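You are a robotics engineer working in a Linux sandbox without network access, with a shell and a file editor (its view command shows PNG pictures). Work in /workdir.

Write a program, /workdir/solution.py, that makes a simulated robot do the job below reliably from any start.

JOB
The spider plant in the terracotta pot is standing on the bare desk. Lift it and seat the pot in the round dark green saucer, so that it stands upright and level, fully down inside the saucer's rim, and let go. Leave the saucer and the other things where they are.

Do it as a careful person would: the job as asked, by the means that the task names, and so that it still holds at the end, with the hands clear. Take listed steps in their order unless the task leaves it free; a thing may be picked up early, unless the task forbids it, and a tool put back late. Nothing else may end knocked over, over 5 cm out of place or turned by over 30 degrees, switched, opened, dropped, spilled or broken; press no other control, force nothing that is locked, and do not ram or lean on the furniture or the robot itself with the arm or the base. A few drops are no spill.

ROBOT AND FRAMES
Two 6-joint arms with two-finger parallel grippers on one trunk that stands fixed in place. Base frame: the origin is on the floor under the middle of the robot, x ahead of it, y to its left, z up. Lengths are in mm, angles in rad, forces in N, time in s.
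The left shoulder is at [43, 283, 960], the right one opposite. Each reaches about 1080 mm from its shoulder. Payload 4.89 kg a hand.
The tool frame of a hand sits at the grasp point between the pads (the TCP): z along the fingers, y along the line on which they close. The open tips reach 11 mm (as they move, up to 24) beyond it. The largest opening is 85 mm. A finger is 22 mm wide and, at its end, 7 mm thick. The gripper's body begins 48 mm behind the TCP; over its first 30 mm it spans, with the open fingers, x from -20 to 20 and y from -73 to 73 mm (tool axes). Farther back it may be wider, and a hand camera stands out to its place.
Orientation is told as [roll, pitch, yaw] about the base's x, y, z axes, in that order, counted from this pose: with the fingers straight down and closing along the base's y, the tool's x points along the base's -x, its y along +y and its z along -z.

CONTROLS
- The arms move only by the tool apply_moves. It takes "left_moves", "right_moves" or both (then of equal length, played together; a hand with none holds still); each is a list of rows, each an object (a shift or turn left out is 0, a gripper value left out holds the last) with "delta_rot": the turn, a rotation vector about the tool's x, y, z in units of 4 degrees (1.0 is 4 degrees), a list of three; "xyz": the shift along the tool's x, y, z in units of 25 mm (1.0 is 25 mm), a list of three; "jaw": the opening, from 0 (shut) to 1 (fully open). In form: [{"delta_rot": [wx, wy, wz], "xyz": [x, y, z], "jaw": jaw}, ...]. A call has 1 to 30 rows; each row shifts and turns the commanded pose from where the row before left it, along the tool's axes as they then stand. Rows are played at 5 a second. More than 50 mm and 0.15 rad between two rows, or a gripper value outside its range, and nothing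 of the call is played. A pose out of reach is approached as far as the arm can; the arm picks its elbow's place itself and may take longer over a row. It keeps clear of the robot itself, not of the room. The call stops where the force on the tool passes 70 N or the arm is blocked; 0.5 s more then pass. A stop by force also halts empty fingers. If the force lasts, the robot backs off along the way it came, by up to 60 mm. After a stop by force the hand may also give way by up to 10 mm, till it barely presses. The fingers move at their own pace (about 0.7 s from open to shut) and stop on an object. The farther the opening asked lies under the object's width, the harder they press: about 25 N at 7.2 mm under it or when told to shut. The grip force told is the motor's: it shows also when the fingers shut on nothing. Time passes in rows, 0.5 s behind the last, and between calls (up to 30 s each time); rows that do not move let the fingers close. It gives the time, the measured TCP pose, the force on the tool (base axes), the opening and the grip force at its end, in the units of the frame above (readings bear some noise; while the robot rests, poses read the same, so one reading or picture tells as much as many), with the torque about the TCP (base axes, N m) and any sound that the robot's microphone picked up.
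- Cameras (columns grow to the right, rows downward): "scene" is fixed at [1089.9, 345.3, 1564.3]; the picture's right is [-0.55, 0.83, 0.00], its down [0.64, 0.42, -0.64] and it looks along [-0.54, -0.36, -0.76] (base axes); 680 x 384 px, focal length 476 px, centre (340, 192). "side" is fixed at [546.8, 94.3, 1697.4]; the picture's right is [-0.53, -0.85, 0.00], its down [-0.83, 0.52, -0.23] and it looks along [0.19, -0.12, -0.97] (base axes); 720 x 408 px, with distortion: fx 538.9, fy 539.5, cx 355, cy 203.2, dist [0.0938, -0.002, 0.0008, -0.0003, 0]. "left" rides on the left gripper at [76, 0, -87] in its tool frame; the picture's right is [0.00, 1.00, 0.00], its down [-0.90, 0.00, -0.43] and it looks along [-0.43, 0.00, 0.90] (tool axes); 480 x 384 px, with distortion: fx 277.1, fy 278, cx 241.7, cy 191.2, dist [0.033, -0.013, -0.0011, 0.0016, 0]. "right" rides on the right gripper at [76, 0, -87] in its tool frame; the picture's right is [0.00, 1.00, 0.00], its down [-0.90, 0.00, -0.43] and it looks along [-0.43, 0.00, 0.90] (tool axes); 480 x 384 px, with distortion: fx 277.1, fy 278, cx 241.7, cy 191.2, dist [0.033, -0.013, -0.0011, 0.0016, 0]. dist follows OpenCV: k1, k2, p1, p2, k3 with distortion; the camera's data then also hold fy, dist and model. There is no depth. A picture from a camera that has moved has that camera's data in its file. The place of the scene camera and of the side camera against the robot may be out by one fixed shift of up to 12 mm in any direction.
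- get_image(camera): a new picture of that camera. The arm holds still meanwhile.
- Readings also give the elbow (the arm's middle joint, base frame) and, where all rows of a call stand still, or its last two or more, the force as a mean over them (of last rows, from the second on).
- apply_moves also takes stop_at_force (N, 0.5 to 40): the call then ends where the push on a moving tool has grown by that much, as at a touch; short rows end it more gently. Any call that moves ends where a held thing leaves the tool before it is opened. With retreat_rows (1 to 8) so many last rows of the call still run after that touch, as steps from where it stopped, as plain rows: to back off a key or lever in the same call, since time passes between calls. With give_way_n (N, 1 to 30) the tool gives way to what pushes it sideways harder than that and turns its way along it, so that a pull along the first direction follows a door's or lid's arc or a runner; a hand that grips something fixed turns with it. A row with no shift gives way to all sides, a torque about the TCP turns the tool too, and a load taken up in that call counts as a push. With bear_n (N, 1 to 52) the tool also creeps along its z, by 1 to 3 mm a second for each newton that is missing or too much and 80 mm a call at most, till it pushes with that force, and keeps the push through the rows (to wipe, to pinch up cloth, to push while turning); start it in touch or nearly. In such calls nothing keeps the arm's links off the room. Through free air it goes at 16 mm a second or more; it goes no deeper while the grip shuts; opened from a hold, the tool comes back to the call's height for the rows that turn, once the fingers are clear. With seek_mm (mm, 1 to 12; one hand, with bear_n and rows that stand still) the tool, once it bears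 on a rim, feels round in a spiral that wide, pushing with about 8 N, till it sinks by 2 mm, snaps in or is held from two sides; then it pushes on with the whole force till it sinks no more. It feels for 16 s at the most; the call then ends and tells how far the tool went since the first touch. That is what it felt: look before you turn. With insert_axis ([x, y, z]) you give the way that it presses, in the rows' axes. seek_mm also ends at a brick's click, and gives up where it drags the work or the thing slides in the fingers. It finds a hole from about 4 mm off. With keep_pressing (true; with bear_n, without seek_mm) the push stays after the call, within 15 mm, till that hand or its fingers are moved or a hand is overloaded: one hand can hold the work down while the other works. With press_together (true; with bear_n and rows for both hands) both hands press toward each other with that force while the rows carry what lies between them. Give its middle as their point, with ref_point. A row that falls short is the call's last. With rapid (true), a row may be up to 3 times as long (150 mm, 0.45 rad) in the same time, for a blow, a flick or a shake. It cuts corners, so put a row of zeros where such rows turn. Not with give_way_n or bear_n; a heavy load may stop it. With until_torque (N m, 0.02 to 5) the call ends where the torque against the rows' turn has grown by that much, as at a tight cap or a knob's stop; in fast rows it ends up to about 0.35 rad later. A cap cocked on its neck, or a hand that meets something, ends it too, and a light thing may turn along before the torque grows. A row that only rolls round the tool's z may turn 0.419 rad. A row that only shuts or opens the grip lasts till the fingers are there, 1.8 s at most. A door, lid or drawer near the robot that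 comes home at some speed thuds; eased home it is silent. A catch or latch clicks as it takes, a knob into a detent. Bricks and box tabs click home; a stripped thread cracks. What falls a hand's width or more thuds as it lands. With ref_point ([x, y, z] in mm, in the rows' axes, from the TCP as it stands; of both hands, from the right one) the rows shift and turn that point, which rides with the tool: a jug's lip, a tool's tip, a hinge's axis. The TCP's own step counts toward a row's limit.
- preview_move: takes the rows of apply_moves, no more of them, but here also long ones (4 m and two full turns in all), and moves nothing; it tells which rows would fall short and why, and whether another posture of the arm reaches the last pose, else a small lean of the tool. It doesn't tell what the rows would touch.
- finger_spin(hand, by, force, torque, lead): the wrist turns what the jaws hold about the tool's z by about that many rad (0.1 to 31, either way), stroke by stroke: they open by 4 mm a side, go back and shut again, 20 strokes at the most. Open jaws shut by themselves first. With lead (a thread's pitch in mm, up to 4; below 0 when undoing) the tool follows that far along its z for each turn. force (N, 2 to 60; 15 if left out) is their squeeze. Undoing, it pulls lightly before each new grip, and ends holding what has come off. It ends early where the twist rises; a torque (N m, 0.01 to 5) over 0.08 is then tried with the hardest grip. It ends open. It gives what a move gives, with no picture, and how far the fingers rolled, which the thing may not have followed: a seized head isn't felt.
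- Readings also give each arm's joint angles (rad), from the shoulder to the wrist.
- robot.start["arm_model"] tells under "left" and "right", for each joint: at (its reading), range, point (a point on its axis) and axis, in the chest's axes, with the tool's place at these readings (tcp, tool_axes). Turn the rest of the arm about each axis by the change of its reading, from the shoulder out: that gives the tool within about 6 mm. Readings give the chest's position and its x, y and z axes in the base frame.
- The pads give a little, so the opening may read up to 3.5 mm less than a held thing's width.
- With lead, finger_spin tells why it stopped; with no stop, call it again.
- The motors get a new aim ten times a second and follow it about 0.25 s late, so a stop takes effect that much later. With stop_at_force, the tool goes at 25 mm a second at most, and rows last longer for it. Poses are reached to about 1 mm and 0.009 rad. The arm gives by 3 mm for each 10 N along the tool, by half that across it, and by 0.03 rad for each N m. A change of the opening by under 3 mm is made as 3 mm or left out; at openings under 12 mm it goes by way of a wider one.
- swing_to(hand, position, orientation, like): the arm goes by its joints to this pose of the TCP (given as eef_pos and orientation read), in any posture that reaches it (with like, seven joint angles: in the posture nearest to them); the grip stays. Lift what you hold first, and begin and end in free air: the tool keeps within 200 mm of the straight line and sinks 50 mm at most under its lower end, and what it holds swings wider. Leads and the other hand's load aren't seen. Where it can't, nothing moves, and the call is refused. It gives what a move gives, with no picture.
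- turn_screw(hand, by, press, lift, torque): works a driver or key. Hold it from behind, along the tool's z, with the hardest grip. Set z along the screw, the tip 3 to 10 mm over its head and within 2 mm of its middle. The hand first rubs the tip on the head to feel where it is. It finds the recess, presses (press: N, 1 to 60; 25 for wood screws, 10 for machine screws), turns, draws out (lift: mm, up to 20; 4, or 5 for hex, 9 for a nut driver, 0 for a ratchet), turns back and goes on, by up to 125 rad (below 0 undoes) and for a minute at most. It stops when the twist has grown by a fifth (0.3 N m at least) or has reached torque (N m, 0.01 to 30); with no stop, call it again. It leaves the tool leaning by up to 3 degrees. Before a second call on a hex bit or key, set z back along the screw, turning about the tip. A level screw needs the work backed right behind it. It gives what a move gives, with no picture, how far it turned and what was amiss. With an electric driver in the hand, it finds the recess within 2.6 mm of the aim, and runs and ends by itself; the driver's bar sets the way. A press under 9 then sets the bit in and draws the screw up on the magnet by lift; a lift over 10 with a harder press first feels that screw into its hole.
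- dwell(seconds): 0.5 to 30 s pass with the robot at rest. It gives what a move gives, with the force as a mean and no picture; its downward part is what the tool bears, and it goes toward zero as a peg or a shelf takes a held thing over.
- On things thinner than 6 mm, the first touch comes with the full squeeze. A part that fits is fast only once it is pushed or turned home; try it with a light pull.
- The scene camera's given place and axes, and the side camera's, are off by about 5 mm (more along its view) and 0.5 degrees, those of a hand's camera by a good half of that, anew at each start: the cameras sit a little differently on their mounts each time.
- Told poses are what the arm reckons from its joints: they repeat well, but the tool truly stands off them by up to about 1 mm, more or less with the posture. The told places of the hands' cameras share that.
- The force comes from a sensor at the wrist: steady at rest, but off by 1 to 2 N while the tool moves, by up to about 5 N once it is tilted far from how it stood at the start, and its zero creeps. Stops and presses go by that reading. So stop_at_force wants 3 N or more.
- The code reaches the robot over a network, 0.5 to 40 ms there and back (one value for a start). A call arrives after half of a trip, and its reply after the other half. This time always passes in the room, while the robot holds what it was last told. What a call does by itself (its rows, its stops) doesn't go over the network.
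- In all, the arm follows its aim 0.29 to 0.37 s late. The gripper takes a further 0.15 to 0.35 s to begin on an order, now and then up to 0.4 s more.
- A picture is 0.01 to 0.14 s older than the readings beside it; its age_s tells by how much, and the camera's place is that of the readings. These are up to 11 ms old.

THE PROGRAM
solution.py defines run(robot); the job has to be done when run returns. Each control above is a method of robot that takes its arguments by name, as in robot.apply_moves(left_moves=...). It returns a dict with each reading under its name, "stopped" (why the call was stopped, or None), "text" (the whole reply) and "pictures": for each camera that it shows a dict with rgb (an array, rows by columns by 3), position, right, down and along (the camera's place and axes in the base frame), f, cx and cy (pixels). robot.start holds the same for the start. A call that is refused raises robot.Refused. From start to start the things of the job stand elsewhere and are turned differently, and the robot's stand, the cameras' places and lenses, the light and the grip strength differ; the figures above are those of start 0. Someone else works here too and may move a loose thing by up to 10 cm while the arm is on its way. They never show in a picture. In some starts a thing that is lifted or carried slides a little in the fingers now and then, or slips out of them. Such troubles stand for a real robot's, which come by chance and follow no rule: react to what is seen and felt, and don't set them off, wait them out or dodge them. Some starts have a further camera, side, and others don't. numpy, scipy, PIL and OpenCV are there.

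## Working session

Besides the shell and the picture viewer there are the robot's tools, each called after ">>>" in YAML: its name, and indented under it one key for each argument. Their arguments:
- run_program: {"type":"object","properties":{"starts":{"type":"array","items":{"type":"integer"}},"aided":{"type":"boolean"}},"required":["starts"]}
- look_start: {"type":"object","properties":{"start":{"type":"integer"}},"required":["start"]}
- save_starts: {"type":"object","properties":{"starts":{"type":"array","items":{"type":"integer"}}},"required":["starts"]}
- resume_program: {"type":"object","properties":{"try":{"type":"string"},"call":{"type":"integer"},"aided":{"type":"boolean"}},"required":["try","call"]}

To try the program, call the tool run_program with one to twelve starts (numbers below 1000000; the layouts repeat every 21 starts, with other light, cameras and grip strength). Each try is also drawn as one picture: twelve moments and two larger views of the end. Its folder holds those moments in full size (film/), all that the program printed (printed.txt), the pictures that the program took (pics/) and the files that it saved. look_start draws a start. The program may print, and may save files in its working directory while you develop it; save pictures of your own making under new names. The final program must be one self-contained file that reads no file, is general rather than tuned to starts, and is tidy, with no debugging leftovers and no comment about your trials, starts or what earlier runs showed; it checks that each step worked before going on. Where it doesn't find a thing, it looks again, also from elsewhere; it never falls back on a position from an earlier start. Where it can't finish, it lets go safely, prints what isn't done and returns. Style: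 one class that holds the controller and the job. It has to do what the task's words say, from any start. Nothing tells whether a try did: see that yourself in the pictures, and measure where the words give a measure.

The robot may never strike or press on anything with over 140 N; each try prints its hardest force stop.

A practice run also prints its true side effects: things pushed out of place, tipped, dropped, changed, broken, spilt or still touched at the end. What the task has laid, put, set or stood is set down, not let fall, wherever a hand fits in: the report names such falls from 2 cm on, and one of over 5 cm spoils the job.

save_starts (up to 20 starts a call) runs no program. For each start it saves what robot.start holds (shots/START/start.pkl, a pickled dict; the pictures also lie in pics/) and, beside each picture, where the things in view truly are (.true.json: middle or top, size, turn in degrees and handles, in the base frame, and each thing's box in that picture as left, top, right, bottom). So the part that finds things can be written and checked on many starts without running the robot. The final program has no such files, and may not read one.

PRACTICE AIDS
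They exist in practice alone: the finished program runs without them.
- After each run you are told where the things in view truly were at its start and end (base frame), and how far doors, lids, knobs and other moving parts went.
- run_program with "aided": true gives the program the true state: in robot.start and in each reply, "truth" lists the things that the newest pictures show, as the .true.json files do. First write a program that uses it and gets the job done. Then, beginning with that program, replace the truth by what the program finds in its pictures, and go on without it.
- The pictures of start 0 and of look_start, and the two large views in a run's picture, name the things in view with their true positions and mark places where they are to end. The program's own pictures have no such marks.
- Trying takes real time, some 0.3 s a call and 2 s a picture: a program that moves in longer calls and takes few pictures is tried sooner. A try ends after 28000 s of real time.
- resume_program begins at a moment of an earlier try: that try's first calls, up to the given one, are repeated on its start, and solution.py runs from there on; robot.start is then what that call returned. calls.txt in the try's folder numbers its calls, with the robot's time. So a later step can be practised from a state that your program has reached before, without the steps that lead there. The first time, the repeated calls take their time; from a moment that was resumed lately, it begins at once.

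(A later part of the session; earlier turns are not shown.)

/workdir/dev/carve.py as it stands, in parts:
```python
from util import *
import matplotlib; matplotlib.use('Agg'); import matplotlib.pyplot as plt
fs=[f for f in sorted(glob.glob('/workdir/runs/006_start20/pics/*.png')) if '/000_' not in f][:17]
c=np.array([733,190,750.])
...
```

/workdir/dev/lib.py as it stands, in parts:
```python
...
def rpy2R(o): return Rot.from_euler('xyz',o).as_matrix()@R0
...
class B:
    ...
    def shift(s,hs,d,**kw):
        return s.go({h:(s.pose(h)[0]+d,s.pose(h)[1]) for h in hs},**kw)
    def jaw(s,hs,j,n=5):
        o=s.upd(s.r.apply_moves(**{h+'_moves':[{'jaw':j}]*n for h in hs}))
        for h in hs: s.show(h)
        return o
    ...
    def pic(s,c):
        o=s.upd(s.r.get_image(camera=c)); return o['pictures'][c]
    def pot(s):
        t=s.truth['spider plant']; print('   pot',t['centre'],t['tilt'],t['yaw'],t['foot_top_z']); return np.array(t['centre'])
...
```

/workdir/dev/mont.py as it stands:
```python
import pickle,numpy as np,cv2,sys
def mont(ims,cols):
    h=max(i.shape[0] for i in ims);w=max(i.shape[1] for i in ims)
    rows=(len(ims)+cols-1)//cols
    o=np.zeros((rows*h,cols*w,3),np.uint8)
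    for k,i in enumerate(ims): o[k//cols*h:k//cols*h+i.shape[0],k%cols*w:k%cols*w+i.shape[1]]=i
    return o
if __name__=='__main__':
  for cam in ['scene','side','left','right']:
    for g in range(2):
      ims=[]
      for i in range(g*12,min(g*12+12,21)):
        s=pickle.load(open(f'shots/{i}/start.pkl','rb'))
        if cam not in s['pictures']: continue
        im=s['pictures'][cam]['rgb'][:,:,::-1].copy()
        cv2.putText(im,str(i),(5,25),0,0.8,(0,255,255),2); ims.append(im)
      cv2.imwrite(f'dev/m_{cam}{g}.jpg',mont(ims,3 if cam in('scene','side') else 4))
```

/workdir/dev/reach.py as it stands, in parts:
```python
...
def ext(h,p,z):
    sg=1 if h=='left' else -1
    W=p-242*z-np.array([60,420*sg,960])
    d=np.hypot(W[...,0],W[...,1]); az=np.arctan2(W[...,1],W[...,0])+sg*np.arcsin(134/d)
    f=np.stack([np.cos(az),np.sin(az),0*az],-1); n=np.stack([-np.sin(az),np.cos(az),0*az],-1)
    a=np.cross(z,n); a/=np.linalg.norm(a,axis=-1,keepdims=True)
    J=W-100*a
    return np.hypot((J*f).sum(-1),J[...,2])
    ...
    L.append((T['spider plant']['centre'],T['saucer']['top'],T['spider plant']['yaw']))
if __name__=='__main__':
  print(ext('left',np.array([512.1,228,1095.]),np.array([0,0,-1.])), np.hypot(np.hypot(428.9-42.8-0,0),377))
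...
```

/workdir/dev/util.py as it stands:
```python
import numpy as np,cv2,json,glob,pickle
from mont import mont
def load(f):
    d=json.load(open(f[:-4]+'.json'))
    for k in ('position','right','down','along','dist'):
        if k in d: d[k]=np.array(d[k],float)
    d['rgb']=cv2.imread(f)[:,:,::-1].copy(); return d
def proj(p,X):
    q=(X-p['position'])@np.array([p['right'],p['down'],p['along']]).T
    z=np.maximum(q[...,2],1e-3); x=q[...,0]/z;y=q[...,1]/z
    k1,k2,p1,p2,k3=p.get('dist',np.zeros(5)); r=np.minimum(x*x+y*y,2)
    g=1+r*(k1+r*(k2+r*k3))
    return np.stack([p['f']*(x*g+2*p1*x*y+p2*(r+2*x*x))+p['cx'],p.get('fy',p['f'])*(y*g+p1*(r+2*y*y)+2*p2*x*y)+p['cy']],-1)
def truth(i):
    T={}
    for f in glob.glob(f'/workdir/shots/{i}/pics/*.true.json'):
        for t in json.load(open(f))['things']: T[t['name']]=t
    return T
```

```bash
cd /workdir/dev; python3 - <<'E'
s=open('carve.py').read()
s=s.replace("import matplotlib; matplotlib.use('Agg'); import matplotlib.pyplot as plt\n","")
s=s[:s.index('fig,a=')]+'''
def col(v): return cv2.applyColorMap(np.clip(v*255,0,255).astype(np.uint8)[:,None],cv2.COLORMAP_JET)[:,0]
P=P[np.argsort(P[:,2])]
A=np.full((800,900,3),255,np.uint8); cv2.circle(A,(570,450),150,(0,0,0),18)
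for p,k in zip(P,col((P[:,2]-134)/180)): cv2.circle(A,(int(570+1.5*p[0]),int(450-1.5*p[1])),2,k.tolist(),-1)
r=np.hypot(P[:,0],P[:,1]);Q=P[(r>70)&(r<135)]
Bm=np.full((800,900,3),255,np.uint8)
for a in range(0,360,30): cv2.line(Bm,(int(a*2.5),0),(int(a*2.5),800),(200,200,200)); cv2.putText(Bm,str(a),(int(a*2.5),20),0,.5,(0,0,0))
for z in range(-50,170,50): cv2.line(Bm,(0,600-3*z),(900,600-3*z),(200,200,200)); cv2.putText(Bm,str(z),(0,600-3*z),0,.5,(0,0,0))
for p,k in zip(Q,col((np.hypot(Q[:,0],Q[:,1])-70)/65)): cv2.circle(Bm,(int(np.degrees(np.arctan2(p[1],p[0]))%360*2.5),int(600-3*(p[2]-174))),3,k.tolist(),-1)
cv2.imwrite('z.jpg',np.vstack([cv2.resize(mont(ms[:16:4],4),(1800,360)),np.hstack([A,Bm])]))
'''
open('carve.py','w').write(s)
E
python3 carve.py; python3 -c "
from reach import *
from lib import rpy2R
for h,p,o in [('left',[701.4, 200.5, 1202.2],[-0.002, 0.321, 0.0]),('left',[704.2, 207.4, 1198.0],[-0.026, 0.337, -0.009]),('left',[739.4, 422.0, 1110.9],[-0.946, 0.29, -0.368]),('right',[693.8, 67.6, 1175.0],[0.52, 0.262, 0.156]),('right',[754.1, -38.1, 1094.6], [1.023, 0.288, 0.426])]: print(ext(h,np.array(p),rpy2R(o)[:,2]))"
```

```text
34512
816.7940707853035
816.9033397199554
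816.2805406496625
815.8897446974069
816.4150387146422
```

View /workdir/dev/z.jpg

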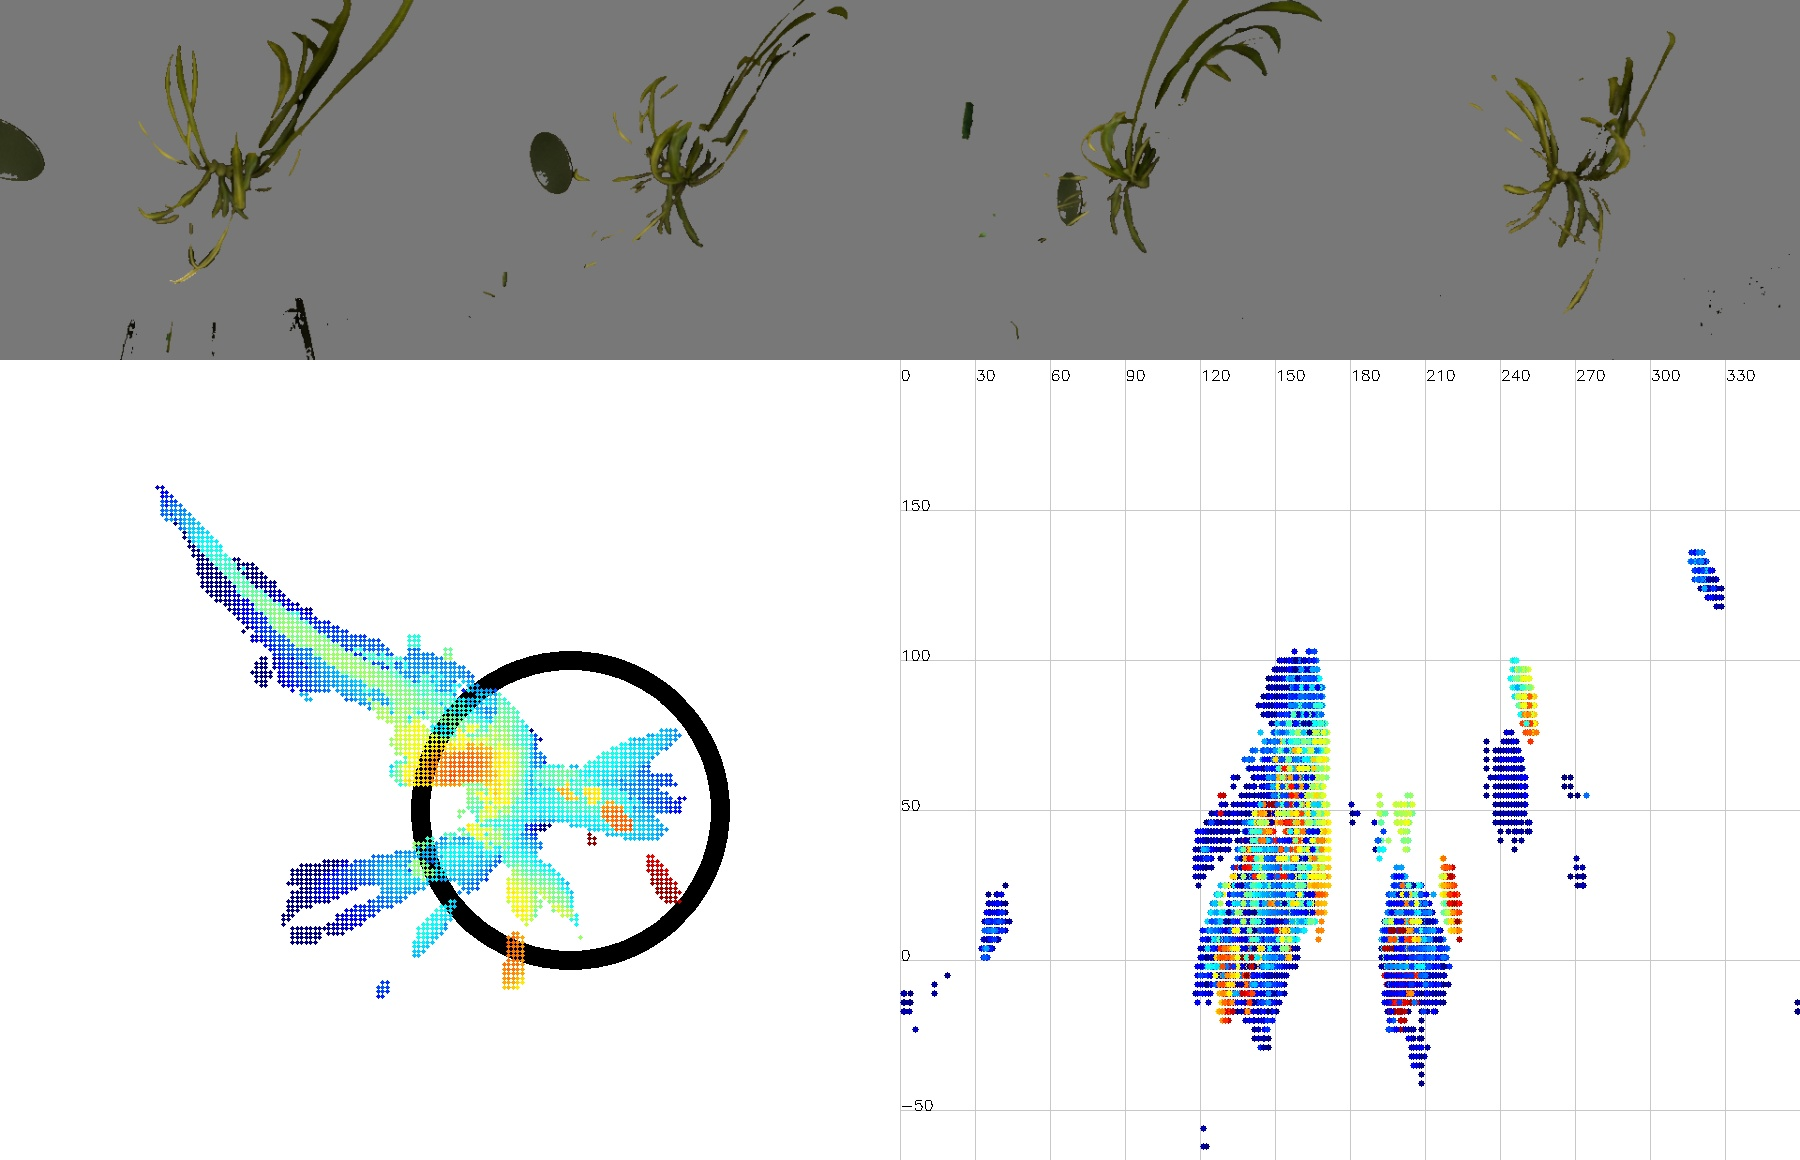

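```bash
cd /workdir/dev; cat > carve2.py <<'E'
from util import *
from scipy import ndimage as ni
fs=[f for f in sorted(glob.glob('/workdir/runs/006_start20/pics/*.png')) if '/000_' not in f][:17]; del fs[3]
c=np.array([733,190,750.])
def leafness(rgb):
    L=np.log(cv2.GaussianBlur(rgb.astype(np.float32),(0,0),0.6)+8)
    a=L[...,1]-0.68*L[...,0]-0.32*L[...,2]
    bg=cv2.morphologyEx(cv2.GaussianBlur(a,(0,0),1.0),cv2.MORPH_OPEN,np.ones((11,11)))
    return np.maximum(np.clip((a-bg-0.02)/0.08,0,1)*np.clip((a+0.03)/0.05,0,1),np.clip((a-0.12)/0.05,0,1))
if __name__=='__main__':
  ax=(np.arange(-380,220,3.),np.arange(-220,300,3.),np.arange(10,350,3.))
  G=np.stack(np.meshgrid(*ax,indexing='ij'),-1).astype(np.float32);g=G.reshape(-1,3)
  hit=np.zeros(len(g),np.float32);seen=np.zeros(len(g),np.float32);ms=[]
  for f in fs:
    p=load(f); m=leafness(p['rgb']); ms.append(np.dstack([m*255]*3).astype(np.uint8))
    m=cv2.GaussianBlur(cv2.dilate(m,np.ones((3,3))),(0,0),0.8)
    uv=np.round(proj(p,g+c)).astype(int); ok=(uv[:,0]>=0)&(uv[:,0]<480)&(uv[:,1]>=0)&(uv[:,1]<384)
    u=uv[ok]; seen[ok]+=1; hit[ok]+=m[u[:,1],u[:,0]]
  S=(hit/np.maximum(seen,9)).reshape(G.shape[:3]); np.save('S.npy',S)
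  def col(v): return cv2.applyColorMap(np.clip(v*255,0,255).astype(np.uint8),cv2.COLORMAP_JET)
  top=(col((ax[2][S.argmax(2)]-134)/200)*np.clip((S.max(2)-.35)/.4,0,1)[...,None]).astype(np.uint8).transpose(1,0,2)[::-1]
  A=cv2.resize(top,None,fx=7.5,fy=7.5,interpolation=cv2.INTER_NEAREST)
  P=lambda x,y:(int((x+381.5)*2.5),int((300.5-y)*2.5))
  for x in range(-350,220,50): cv2.line(A,P(x,-220),P(x,300),(70,70,70)); cv2.putText(A,str(x),P(x,290),0,.6,(255,255,255))
  for y in range(-200,300,50): cv2.line(A,P(-380,y),P(220,y),(70,70,70)); cv2.putText(A,str(y),P(-380,y),0,.6,(255,255,255))
  cv2.circle(A,P(0,0),250,(255,255,255))
  cv2.imwrite('z.jpg',np.vstack([cv2.resize(mont(ms[:16:5],4),(A.shape[1],300)),A]))
E
python3 carve2.py; python3 - <<'E'
from util import *
T={}
for i in (0,1,4,5,8,16,17,20):
    t=truth(i); c=np.array(t['spider plant']['centre'])*[1,1,0]+[0,0,750]
    for n,x in t.items():
        if 'pivot' in x: T[n]=(np.array(x['pivot'])-c,np.array(x['centre'])-c,round(np.degrees(np.arctan2(x['axis'][1],x['axis'][0]))-90)%360)
for n,v in T.items(): print(n[13:],*v)
E
```

```text
leaf one [-39.  30. 186.] [-204.  147.  192.] 143
leaf two [-53.  31. 179.] [-198.  123.  133.] 146
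leaf three [-55.  28. 174.] [-165.   78.  137.] 157
leaf nine [-33.  22. 188.] [-81.  26. 235.] 175
leaf eight [-33.  23. 186.] [-85.  38. 221.] 164
leaf six [-33.  44. 179.] [-163.  110.  131.] 154
leaf five [-38.  40. 179.] [-175.  128.  128.] 149
leaf four [-43.  37. 178.] [-167.  117.  126.] 149
leaf seventeen [-66. -22. 176.] [-157.  -53.  131.] 200
leaf sixteen [-58. -32. 181.] [-143.  -45.  136.] 189
leaf eighteen [-62. -32. 178.] [-143.  -70.  141.] 204
leaf seven [-29.  35. 187.] [-78.  93. 208.] 133
 end [-131.   46.  171.] [-135.   40.  118.] 180
leaf twelve [-38. -29. 189.] [-36. -68. 237.] 271
leaf ten [-25.  22. 190.] [  5. -14. 271.] 307
leaf fifteen [-58. -36. 180.] [-100.  -92.  180.] 232
leaf thirteen [-33. -28. 182.] [-10. -61. 219.] 304
leaf eleven [-21.  23. 185.] [ 32. -13. 266.] 321
leaf nineteen [-27.   4. 187.] [ 10.   7. 199.] 3
leaf twenty-one [-12.   9. 180.] [ 26.  30. 188.] 29
leaf twenty [-13.   1. 181.] [ 26.  -8. 188.] 347
```

View /workdir/dev/z.jpg

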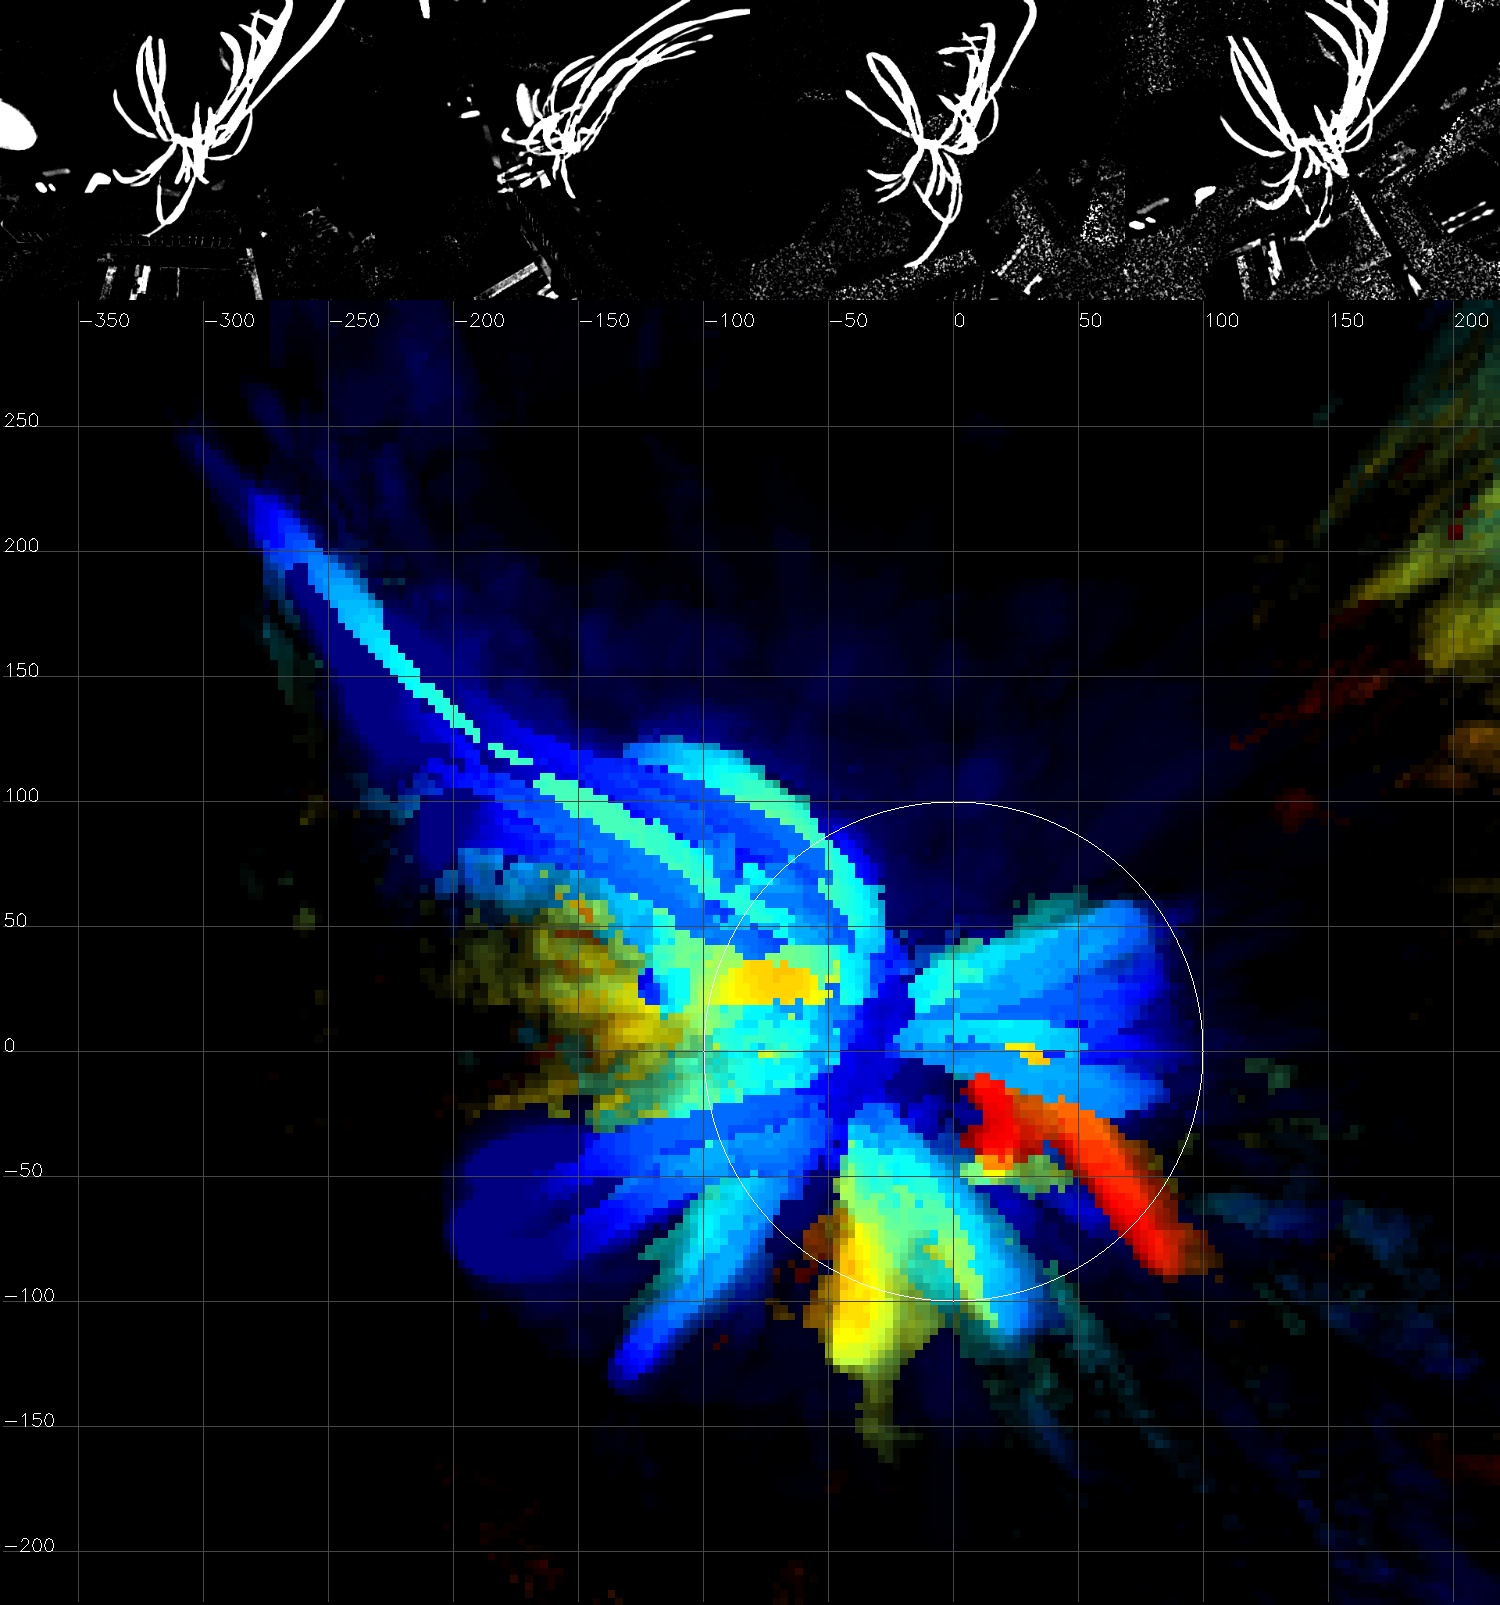

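```bash
cd /workdir; cat >> dev/lib.py <<'E'
def gripT(h,phi,be,al=0,flip=False):
    phi,be,al=np.radians([phi,be,al]); r=np.array([np.cos(phi),np.sin(phi),0]);t=np.array([-r[1],r[0],0]);up=np.array([0,0,1.])
    u=up*np.cos(al)+r*np.sin(al); y=r*np.cos(al)-up*np.sin(al)
    back=u*np.cos(be)+t*np.sin(be); z=-back
    y=y*(1 if h=='left' else -1)*(-1 if flip else 1)
    R=np.array([np.cross(y,z),y,z]).T
    tip=100*r+up*(149+11*abs(np.sin(be)))-t*np.sin(be)*12
    return tip+24*back,R
class C(B):
    def __init__(s,r):
        B.__init__(s,r); s.cmd={h:B.pose(s,h) for h in('left','right')}
    def pose(s,h): return s.cmd[h]
    def go(s,T,**kw):
        o=B.go(s,T,**kw)
        for h in T: s.cmd[h]=B.pose(s,h) if o['stopped'] else (np.array(T[h][0],float),T[h][1])
        return o
E
cat > dev/e4.py <<'E'
def run(robot):
    b=C(robot); H=('left','right')
    c=b.pot()*[1,1,0]+[0,0,750]; s=np.array(b.truth['saucer']['top'])
    G={'left':gripT('left',90,30),'right':gripT('right',270,-30)}
    b.shift(H,[0,0,80],jaw=0.4)
    def T(c,back=0): return {h:(c+p-back*R[:,2],R) for h,(p,R) in G.items()}
    b.go(T(c,190),jaw=.4)
    for k in (150,120,90,70,50,30,15,0): b.go(T(c,k),step=6)
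    b.pic('left');b.pic('right');b.pic('side');b.pot()
    b.jaw(H,0,8)
    for z in (4,8,12,20,35): b.go(T(c+[0,0,z]),step=3); b.pic('side'); b.pot()
    robot.dwell(seconds=5); b.shift(H,[0,0,0])
    e=np.array([s[0],s[1],785])
    for k in (.3,.6,1): b.go(T(c+[0,0,35]+k*(e-c-[0,0,35])),step=12); b.pic('right');b.pic('side'); b.pot()
    for z in (768,762,759,756,753): b.go(T(np.array([s[0],s[1],z])),step=3)
    b.jaw(H,0.4)
    b.go(T(np.array([s[0],s[1],754]),180),step=15); b.pic('side'); b.pot()
E
cat dev/lib.py dev/e4.py > solution.py
```

```text
(no output)
```

>>> run_program:
  starts: [20]
  aided: true

```text
start 20: the program ran to its end; ended at 63 s after 43 calls; force stops 1, the hardest at 76 N; side effects: saucer was pushed out of place; picture: runs/007_start20/film.png
truly, at the start (base frame, mm): spider plant middle [733.0, 190.0, 846.0], turned -90.0 degrees; saucer top [761.0, -335.0, 754.0], turned 171.0 degrees; spider plant leaf nine middle [652.0, 216.0, 985.0], turned to 0.2 degrees (shut -50.0, open 12.0); spider plant leaf eight middle [648.0, 228.0, 971.0], turned to 0.4 degrees (shut -50.0, open 12.0); spider plant leaf seven middle [655.0, 283.0, 958.0], turned to 0.3 degrees (shut -50.0, open 12.0); spider plant leaf ten middle [738.0, 176.0, 1021.0], turned to 0.1 degrees (shut -50.0, open 12.0); spider plant leaf eleven middle [765.0, 177.0, 1016.0], turned to 0.1 degrees (shut -50.0, open 12.0); spider plant leaf twelve middle [697.0, 122.0, 987.0], turned to 0.2 degrees (shut -50.0, open 12.0); spider plant leaf nineteen middle [743.0, 197.0, 949.0], turned to 0.2 degrees (shut -50.0, open 12.0); spider plant leaf thirteen middle [723.0, 129.0, 969.0], turned to 0.2 degrees (shut -50.0, open 12.0); spider plant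 leaf one middle [529.0, 337.0, 942.0], turned to 0.1 degrees (shut -50.0, open 12.0); long dead leaf middle [618.0, 252.0, 853.0], turned -90.0 degrees; spider plant leaf twenty-one middle [759.0, 220.0, 938.0], turned to 0.2 degrees (shut -50.0, open 12.0); thin dead leaf middle [627.0, 161.0, 871.0], turned -90.0 degrees; spider plant leaf twenty middle [759.0, 182.0, 938.0], turned to 0.2 degrees (shut -50.0, open 12.0); spider plant leaf three middle [568.0, 268.0, 887.0], turned to 0.3 degrees (shut -50.0, open 12.0)
truly, at the end (base frame, mm): spider plant middle [765.0, -318.0, 846.0], turned -73.0 degrees; saucer top [771.0, -491.0, 754.0], turned 172.0 degrees; spider plant leaf twelve middle [752.0, -394.0, 987.0], turned to -0.2 degrees (shut -50.0, open 12.0); spider plant leaf seven middle [663.0, -253.0, 958.0], turned to 0.1 degrees (shut -50.0, open 12.0); spider plant leaf nine middle [680.0, -318.0, 985.0], turned to 0.0 degrees (shut -50.0, open 12.0); spider plant leaf eight middle [673.0, -308.0, 971.0], turned to 0.2 degrees (shut -50.0, open 12.0); spider plant leaf fifteen middle [697.0, -435.0, 930.0], turned to -0.0 degrees (shut -50.0, open 12.0); spider plant leaf ten middle [775.0, -330.0, 1021.0], turned to -0.0 degrees (shut -50.0, open 12.0); spider plant leaf thirteen middle [774.0, -380.0, 969.0], turned to -0.0 degrees (shut -50.0, open 12.0); spider plant leaf eleven middle [800.0, -321.0, 1017.0], turned to -0.1 degrees (shut -50.0, open 12.0); thin dead leaf middle [674.0, -378.0, 871.0], turned -73.0 degrees; spider plant leaf fourteen middle [787.0, -382.0, 947.0], turned to -0.0 degrees (shut -50.0, open 12.0); spider plant leaf eighteen middle [650.0, -428.0, 891.0], turned to -0.0 degrees (shut -50.0, open 12.0); spider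 plant leaf nineteen middle [773.0, -309.0, 950.0], turned to -0.0 degrees (shut -50.0, open 12.0); spider plant leaf one middle [526.0, -241.0, 942.0], turned to -0.1 degrees (shut -50.0, open 12.0); spider plant leaf sixteen middle [642.0, -404.0, 886.0], turned to -0.0 degrees (shut -50.0, open 12.0)
truly, parts that move: spider plant leaf nine turns from -50 (shut) to 12 (open) degrees: 0.2 at the start, -0.3 to 0.2 on the way, 0 at the end; spider plant leaf eight turns from -50 (shut) to 12 (open) degrees: 0.4 at the start, 0.1 to 0.4 on the way, 0.2 at the end; spider plant leaf seven turns from -50 (shut) to 12 (open) degrees: 0.3 at the start, -0.2 to 12 on the way, 0.1 at the end; spider plant leaf ten turns from -50 (shut) to 12 (open) degrees: 0.1 at the start, 0 to 0.1 on the way, -0 at the end; spider plant leaf eleven turns from -50 (shut) to 12 (open) degrees: 0.1 at the start, -0.1 to 0.1 on the way, -0.1 at the end; spider plant leaf twelve turns from -50 (shut) to 12 (open) degrees: 0.2 at the start, -12.8 to 12 on the way, -0.2 at the end; spider plant leaf nineteen turns from -50 (shut) to 12 (open) degrees: 0.2 at the start, 0 to 0.2 on the way, -0 at the end; spider plant leaf thirteen turns from -50 (shut) to 12 (open) degrees: 0.2 at the start, -0 to 0.2 on the way, -0 at the end
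3, -0.527, -0.004] F [2.6, 6.6, -6.0] T [1.22, 0.04, 0.6] w 11.5 g 43.1 
46.1 right [ 743.8 -225.   960.3] [743.4, -225.7, 960.8] [-0.005, -0.522, 0.005] F [-3.1, -0.4, -1.4] T [-0.02, -0.17, 0.09] w 0.0 g 32.2 
   pot [757.0, -101.0, 859.0] 14 -73.0 [736.0, 981.0]
50.5 left [ 755.  -235.   960.3] [749.6, -231.4, 970.1] [0.019, -0.529, -0.002] F [2.4, 7.2, -2.5] T [1.19, 0.05, 0.58] w 12.0 g 42.7 
50.5 right [ 755.  -435.   960.3] [753.4, -436.5, 961.3] [-0.005, -0.524, 0.003] F [-2.5, 0.2, -0.8] T [-0.04, -0.17, -0.01] w 0.0 g 33.0 
   pot [765.0, -307.0, 860.0] 17 -74.0 [733.0, 987.0]
52.4 left [ 755.  -235.   943.3] [750.9, -228.1, 967.8] [0.018, -0.541, -0.004] F [1.7, 19.5, 20.0] T [1.25, 0.14, 0.4] w 11.5 g 42.9 
52.4 right [ 755.  -435.   943.3] [753.5, -435.8, 944.7] [-0.005, -0.522, 0.003] F [-1.5, -0.6, 0.6] T [0.02, -0.07, 0.05] w 0.0 g 32.9 
53.5 left [ 755.  -235.   937.3] [750.2, -227.1, 967.2] [0.019, -0.543, 0.002] F [0.8, 21.6, 28.9] T [1.33, 0.31, 0.51] w 11.2 g 43.1 
53.5 right [ 755.  -435.   937.3] [753.2, -434.8, 942.0] [-0.004, -0.527, 0.005] F [-4.1, 1.1, 5.7] T [0.12, -0.17, 0.14] w 0.0 g 33.2 
54.4 left [ 755.  -235.   934.3] [749.6, -227.2, 967.1] [0.019, -0.541, 0.003] F [-1.0, 21.8, 31.5] T [1.41, 0.35, 0.58] w 11.2 g 42.7 
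54.4 right [ 755.  -435.   934.3] [753.0, -434.8, 940.2] [-0.002, -0.529, 0.005] F [-5.4, 2.4, 7.7] T [0.09, -0.21, 0.14] w 0.0 g 32.5 
55.2 left [ 755.  -235.   931.3] [749.2, -227.1, 966.9] [0.021, -0.543, 0.003] F [-2.3, 24.0, 36.1] T [1.43, 0.45, 0.6] w 11.2 g 42.8 
55.2 right [ 755.  -435.   931.3] [752.3, -434.5, 938.3] [-0.002, -0.53, 0.005] F [-5.5, 2.8, 9.4] T [0.1, -0.2, 0.11] w 0.0 g 32.2 
56.1 left [ 755.  -235.   928.3] [748.8, -226.3, 966.5] [0.021, -0.544, 0.003] F [-3.4, 26.0, 39.6] T [1.44, 0.39, 0.56] w 11.2 g 42.7 
56.1 right [ 755.  -435.   928.3] [751.4, -434.4, 937.1] [0.002, -0.532, 0.005] F [-6.0, 2.2, 12.1] T [0.24, -0.23, 0.16] w 0.0 g 32.4 
59.0 left  [750.5, -233.9, 937.7] [-0.015, -0.526, 0.005] F [2.8, 6.2, -3.7] T [0.17, 0.18, 0.17] w 34.8 g 3.7 
59.0 right  [753.4, -436.1, 939.5] [0.007, -0.539, 0.003] F [0.1, -2.3, 7.3] T [0.11, -0.31, 0.11] w 35.5 g 0.2 
63.2 left [ 665.  -235.  1085.2] [656.7, -233.7, 1097.5] [-0.021, -0.529, 0.004] F [0.7, -0.9, -1.9] T [0.11, -0.07, 0.02] w 34.0 g 0.1 
63.2 right [ 665.  -435.  1085.2] [663.9, -434.9, 1085.7] [-0.005, -0.522, 0.0] F [-0.6, 0.2, -0.8] T [-0.03, -0.12, 0.0] w 34.0 g 0.0 
   pot [765.0, -318.0, 846.0] 0 -73.0 [750.0, 941.0]
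```

```bash
cd /workdir; head -42 runs/007_start20/printed.txt | sed 's/\] \[/][/g;s/, /,/g;s/  */ /g' | cut -c1-170
```

```text
 pot [733.0,190.0,846.0] 0 -90.0 [750.0,941.0]
1.8 left [ 621.3 248.2 1192.4][621.0,248.3,1192.7][0.004,0.0,0.0] F [-0.5,0.5,0.3] T [-0.08,-0.08,-0.02] w 33.5 g 0.1 
1.8 right [ 597.1 -315.9 1157. ][597.2,-315.2,1156.9][0.0,-0.004,0.0] F [0.3,-0.2,-0.8] T [0.02,0.07,-0.01] w 34.5 g 0.1 
4.7 left [ 632. 290. 1089.8][631.2,290.4,1089.9][-0.002,-0.522,0.0] F [0.7,-2.3,-0.7] T [0.28,0.03,0.13] w 33.5 g 0.0 
4.7 right [ 632. 90. 1089.8][632.0,91.1,1090.2][-0.002,-0.52,-0.004] F [-0.3,-0.1,-0.4] T [0.02,-0.1,0.03] w 34.5 g 0.1 
6.7 left [ 652. 290. 1055.2][651.9,290.1,1055.0][-0.002,-0.522,-0.002] F [0.3,-1.1,-0.6] T [0.15,-0.03,0.06] w 33.5 g 0.1 
6.7 right [ 652. 90. 1055.2][651.9,90.8,1054.8][0.0,-0.524,-0.004] F [-1.0,-0.2,0.1] T [0.01,-0.12,0.06] w 34.5 g 0.0 
8.6 left [ 667. 290. 1029.2][667.2,289.7,1028.8][-0.002,-0.522,-0.002] F [1.1,-1.0,-0.8] T [0.13,0.06,0.03] w 33.5 g 0.1 
8.6 right [ 667. 90. 1029.2][667.3,90.5,1029.0][0.0,-0.524,-0.004] F [-0.9,0.3,-0.1] T [-0.04,-0.11,0.03] w 34.5 g 0.0 
10.3 left [ 682. 290. 1003.2][681.7,290.0,1004.0][-0.002,-0.522,-0.002] F [0.0,-1.1,-1.2] T [0.13,-0.1,0.05] w 33.5 g 0.1 
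10.3 right [ 682. 90. 1003.2][681.6,86.5,1006.8][-0.01,-0.529,-0.009] F [-4.7,-11.0,5.9] T [-0.31,-0.19,-0.26] w 36.0 g 6.4 
12.7 left [692. 290. 985.9][691.9,289.9,986.0][-0.002,-0.522,-0.002] F [0.4,-1.1,-0.6] T [0.14,-0.02,0.06] w 33.5 g 0.0 
12.7 right [692. 90. 985.9][688.9,86.8,1004.2][-0.022,-0.552,-0.012] F [-14.4,-13.5,29.7] T [-0.85,-0.62,-0.51] w 36.8 g 11.2 
15.7 left [702. 290. 968.6][701.6,290.3,969.1][-0.001,-0.524,-0.002] F [0.2,-1.6,-0.9] T [0.19,-0.05,0.09] w 33.5 g 0.0 
15.7 right [702. 90. 968.6][696.8,85.1,1002.9][-0.04,-0.583,-0.011] F [-23.1,-21.4,55.5] T [-1.54,-1.05,-0.76] w 36.0 g 18.0 
16.8 left [712. 290. 951.3][705.7,290.2,964.9][-0.001,-0.524,-0.002] F [1.3,-1.0,-1.9] T [0.12,0.02,0.03] w 33.5 g 0.1 stopped in row 3 (right hand): the force on the too
16.8 right [712. 90. 951.3][700.3,83.5,1003.3][-0.058,-0.59,-0.003] F [-4.9,-7.5,3.3] T [-0.28,-0.2,-0.15] w 32.8 g 4.7 stopped in row 3 (right hand): the force on the to
17.9 left [719.5 290. 938.3][707.0,290.6,961.5][-0.004,-0.522,-0.002] F [0.0,-0.9,-1.2] T [0.11,-0.09,0.03] w 33.5 g 0.0 stopped in row 2 (right hand): the held thing lef
17.9 right [719.5 90. 938.3][703.4,83.2,997.5][-0.057,-0.585,-0.002] F [-1.6,-4.8,1.9] T [-0.16,-0.22,-0.07] w 35.2 g 3.4 stopped in row 2 (right hand): the held thing le
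21.8 left [727. 290. 925.3][726.3,290.9,925.9][-0.003,-0.52,0.004] F [1.7,-1.0,0.3] T [0.04,0.02,0.13] w 33.5 g 0.0 
21.8 right [727. 90. 925.3][724.3,96.1,943.4][0.04,-0.548,0.004] F [-4.9,5.8,29.4] T [0.78,-0.35,0.42] w 36.8 g 6.7 
 pot [743.0,203.0,847.0] 1 -75.0 [749.0,945.0]
25.0 left [725.9,294.3,930.7][0.028,-0.523,0.014] F [0.0,7.0,8.2] T [0.89,0.11,0.77] w 10.0 g 42.9 
25.0 right [722.6,94.8,948.3][0.023,-0.534,-0.005] F [-11.4,2.9,36.7] T [0.08,0.03,0.03] w 0.0 g 32.3 
26.1 left [727. 290. 929.3][726.1,293.3,931.2][0.031,-0.522,0.014] F [0.8,6.4,2.3] T [0.95,0.11,0.79] w 10.0 g 42.5 
26.1 right [727. 90. 929.3][723.3,94.6,948.3][0.017,-0.531,-0.002] F [-11.4,0.8,31.0] T [0.04,0.01,0.06] w 0.0 g 33.2 
 pot [744.0,199.0,849.0] 3 -75.0 [747.0,952.0]
27.2 left [727. 290. 933.3][726.4,292.8,931.7][0.035,-0.52,0.012] F [1.9,3.1,-4.2] T [1.04,0.02,0.81] w 10.0 g 42.7 
27.2 right [727. 90. 933.3][723.6,94.1,948.3][0.015,-0.527,-0.002] F [-9.5,0.7,24.7] T [0.01,-0.01,0.02] w 0.0 g 32.9 
 pot [744.0,199.0,849.0] 3 -75.0 [747.0,952.0]
28.3 left [727. 290. 937.3][726.7,291.8,932.7][0.039,-0.518,0.012] F [3.4,0.5,-10.1] T [1.25,-0.08,0.93] w 10.0 g 42.5 
28.3 right [727. 90. 937.3][724.3,92.9,947.8][0.012,-0.524,0.0] F [-9.0,0.6,18.7] T [-0.03,-0.01,0.01] w 0.0 g 33.0 
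 pot [744.0,198.0,850.0] 4 -75.0 [746.0,953.0]
29.9 left [727. 290. 945.3][726.7,293.2,931.6][0.056,-0.505,0.007] F [1.7,4.4,-4.9] T [0.68,0.01,0.25] w 8.8 g 42.0 stopped in row 3 (right hand): the held thing left the
29.9 right [727. 90. 945.3][725.1,93.9,948.3][0.012,-0.522,0.003] F [-0.8,4.0,0.8] T [0.07,-0.14,0.02] w 0.0 g 33.0 stopped in row 3 (right hand): the held thing left the
 pot [744.0,199.0,849.0] 3 -75.0 [746.0,952.0]
32.7 left [727. 290. 960.3][726.5,288.2,952.3][0.01,-0.515,0.005] F [5.7,-2.1,-21.4] T [0.94,0.15,0.64] w 9.5 g 43.0 
32.7 right [727. 90. 960.3][726.9,88.0,958.3][-0.005,-0.518,0.004] F [-4.3,-0.1,-2.4] T [-0.09,-0.22,0.11] w 0.0 g 32.8 
 pot [741.0,200.0,855.0] 9 -74.0 [743.0,966.0]
39.1 left [727. 290. 960.3][726.4,288.2,952.4][0.009,-0.517,0.005] F [5.3,-2.4,-21.6] T [0.95,0.08,0.64] w 9.5 g 42.7 
39.1 right [727. 90. 960.3][727.0,88.0,958.4][-0.005,-0.518,0.004] F [-4.0,-0.2,-2.6] T [-0.08,-0.22,0.11] w 0.0 g 32.9 
42.6 left [735.4 132.5 960.3][733.7,134.6,961.6][0.021,-0.527,-0.002] F [2.0,7.1,-7.3] T [1.23,-0.01,0.59] w 10.8 g 42.9 
```

```bash
cd /workdir/dev; cat > fitleaf.py <<'E'
from util import *
from carve2 import leafness,fs,c
from scipy import ndimage as ni, optimize as op
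P=[load(f) for f in fs]
D=[]
for p in P:
    m=leafness(p['rgb'])>0.6
    D.append((ni.distance_transform_edt(~m)-np.minimum(ni.distance_transform_edt(m),2.5)).astype(np.float32))
# pivot, com, tip guess
L={1:([-39,30,186],[-204,147,192],[-315,255,120]),2:([-53,31,179],[-198,123,133],[-280,200,20]),3:([-55,28,174],[-165,78,137],[-220,110,60]),
4:([-43,37,178],[-167,117,126],[-230,170,40]),5:([-38,40,179],[-175,128,128],[-250,190,40]),6:([-33,44,179],[-163,110,131],[-240,140,40]),
7:([-29,35,187],[-78,93,208],[-130,120,175]),8:([-33,23,186],[-85,38,221],[-125,48,190]),9:([-33,22,188],[-81,26,235],[-122,25,190]),
10:([-25,22,190],[5,-14,271],[30,-50,260]),11:([-21,23,185],[32,-13,266],[90,-88,300]),12:([-38,-29,189],[-36,-68,237],[-38,-125,250]),
13:([-33,-28,182],[-10,-61,219],[15,-110,235]),14:([-35,-30,178],[0,-66,197],[25,-120,185]),15:([-58,-36,180],[-100,-92,180],[-135,-135,140]),
16:([-58,-32,181],[-143,-45,136],[-195,-55,60]),17:([-66,-22,176],[-157,-53,131],[-200,-70,60]),18:([-62,-32,178],[-143,-70,141],[-185,-88,70]),
19:([-27,4,187],[10,7,199],[55,8,185]),20:([-13,1,181],[26,-8,188],[80,-20,170]),21:([-12,9,180],[26,30,188],[75,58,170])}
t=np.linspace(0,1,30)[:,None]
def bez(p0,x): a,b,e=x.reshape(3,3); return (1-t)**3*p0+3*(1-t)**2*t*a+3*(1-t)*t*t*b+t**3*e
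def cost(x,p0,com):
    X=bez(p0,x); ds=np.linalg.norm(np.diff(X,axis=0),axis=1); M=(X[1:]+X[:-1])/2
    E=np.zeros(len(M));n=np.zeros(len(M))
    for p,d in zip(P,D):
        uv=proj(p,M+c); ok=(uv[:,0]>0)&(uv[:,0]<479)&(uv[:,1]>0)&(uv[:,1]<383)
        E+=ok*np.minimum(ni.map_coordinates(d,uv.T[::-1],order=1,mode='nearest'),3.5); n+=ok
    E=E/np.maximum(n,6)
    return ((np.maximum(E,-1.0)-1.0)*ds).sum()/100+ (np.linalg.norm((M*ds[:,None]).sum(0)/ds.sum()-com)/9)**2*0.4+ (np.diff(X,2,axis=0)**2).sum()*0.01+max(0,ds.sum()/np.linalg.norm(X[-1]-X[0])-1.25)*3
out={}
rng=np.random.default_rng(0)
for k,(p0,com,tip) in L.items():
    p0,com,tip=[np.array(v,float) for v in (p0,com,tip)]
    off=(com-(p0+tip)/2)*2
    x=np.r_[p0+(tip-p0)/3+off,p0+2*(tip-p0)/3+off,tip]
    r=op.minimize(cost,x,args=(p0,com),method='Nelder-Mead',options=dict(maxfev=900,initial_simplex=np.vstack([x,x+np.eye(9)*8])))
    out[k]=bez(p0,r.x); print(k,round(r.fun,2),np.round(out[k][[7,15,22,29]]).astype(int).tolist())
pickle.dump(out,open('leafcurves.pkl','wb'))
E
cat > ovl.py <<'E'
from util import *
from carve2 import fs,c
out=pickle.load(open('leafcurves.pkl','rb'));ims=[]
for i in (2,6,7,12,13,15):
    p=load(fs[i]); im=cv2.resize(np.clip(p['rgb'][:,:,::-1]*1.5,0,255).astype(np.uint8),None,fx=2.2,fy=2.2,interpolation=cv2.INTER_CUBIC)
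    for k,X in out.items():
        uv=((proj(p,X+c)+0.5)*2.2).astype(int)
        for u in uv[::2]: cv2.circle(im,tuple(u.tolist()),1,(255,0,255),-1)
        cv2.putText(im,str(k),tuple(uv[-1].tolist()),0,.5,(255,255,255))
    ims.append(im[:760,250:900])
cv2.imwrite('z.jpg',mont(ims,3))
E
time python3 fitleaf.py; python3 ovl.py
```

```text
1 -7.22 [[-128, 83, 223], [-216, 149, 215], [-275, 205, 164], [-315, 255, 71]]
2 -7.2 [[-141, 77, 187], [-212, 131, 156], [-249, 172, 91], [-264, 201, -13]]
3 -3.35 [[-124, 63, 177], [-178, 89, 149], [-212, 102, 104], [-242, 113, 46]]
4 -5.8 [[-113, 90, 179], [-188, 137, 144], [-230, 161, 84], [-231, 162, -3]]
5 -6.89 [[-124, 98, 173], [-202, 141, 145], [-246, 170, 92], [-263, 202, 2]]
6 -5.3 [[-114, 98, 180], [-181, 129, 143], [-218, 143, 83], [-237, 158, 2]]
7 -2.93 [[-44, 67, 216], [-72, 98, 225], [-101, 115, 209], [-131, 120, 171]]
8 -2.61 [[-59, 26, 232], [-87, 36, 234], [-114, 51, 213], [-147, 72, 190]]
9 -2.53 [[-57, 40, 231], [-78, 38, 242], [-102, 24, 246], [-139, 3, 272]]
10 -1.6 [[-5, 16, 249], [9, -4, 295], [22, -33, 312], [44, -74, 301]]
11 -3.91 [[5, 18, 236], [38, -11, 280], [64, -48, 302], [83, -87, 306]]
12 -2.73 [[-32, -46, 226], [-35, -73, 256], [-40, -100, 265], [-44, -123, 250]]
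13 -2.36 [[-23, -41, 208], [-10, -61, 231], [3, -83, 239], [20, -108, 229]]
14 -2.35 [[-28, -33, 198], [-8, -56, 207], [13, -84, 199], [32, -113, 176]]
15 -2.86 [[-82, -65, 196], [-104, -95, 192], [-121, -116, 170], [-136, -131, 131]]
16 -4.5 [[-112, -31, 185], [-154, -43, 156], [-178, -59, 104], [-192, -70, 33]]
17 -4.89 [[-123, -33, 183], [-167, -54, 145], [-189, -70, 87], [-197, -73, 17]]
18 -4.48 [[-104, -47, 190], [-147, -73, 154], [-177, -87, 98], [-197, -76, 39]]
19 -1.82 [[-13, 10, 201], [9, 9, 207], [31, 6, 204], [56, 3, 191]]
20 -2.23 [[-19, 5, 191], [4, -4, 194], [41, -13, 188], [83, -18, 174]]
21 -2.03 [[0, 16, 194], [23, 30, 195], [48, 42, 187], [75, 50, 177]]
real	0m14.368s
user	0m14.280s
sys	0m0.132s
```

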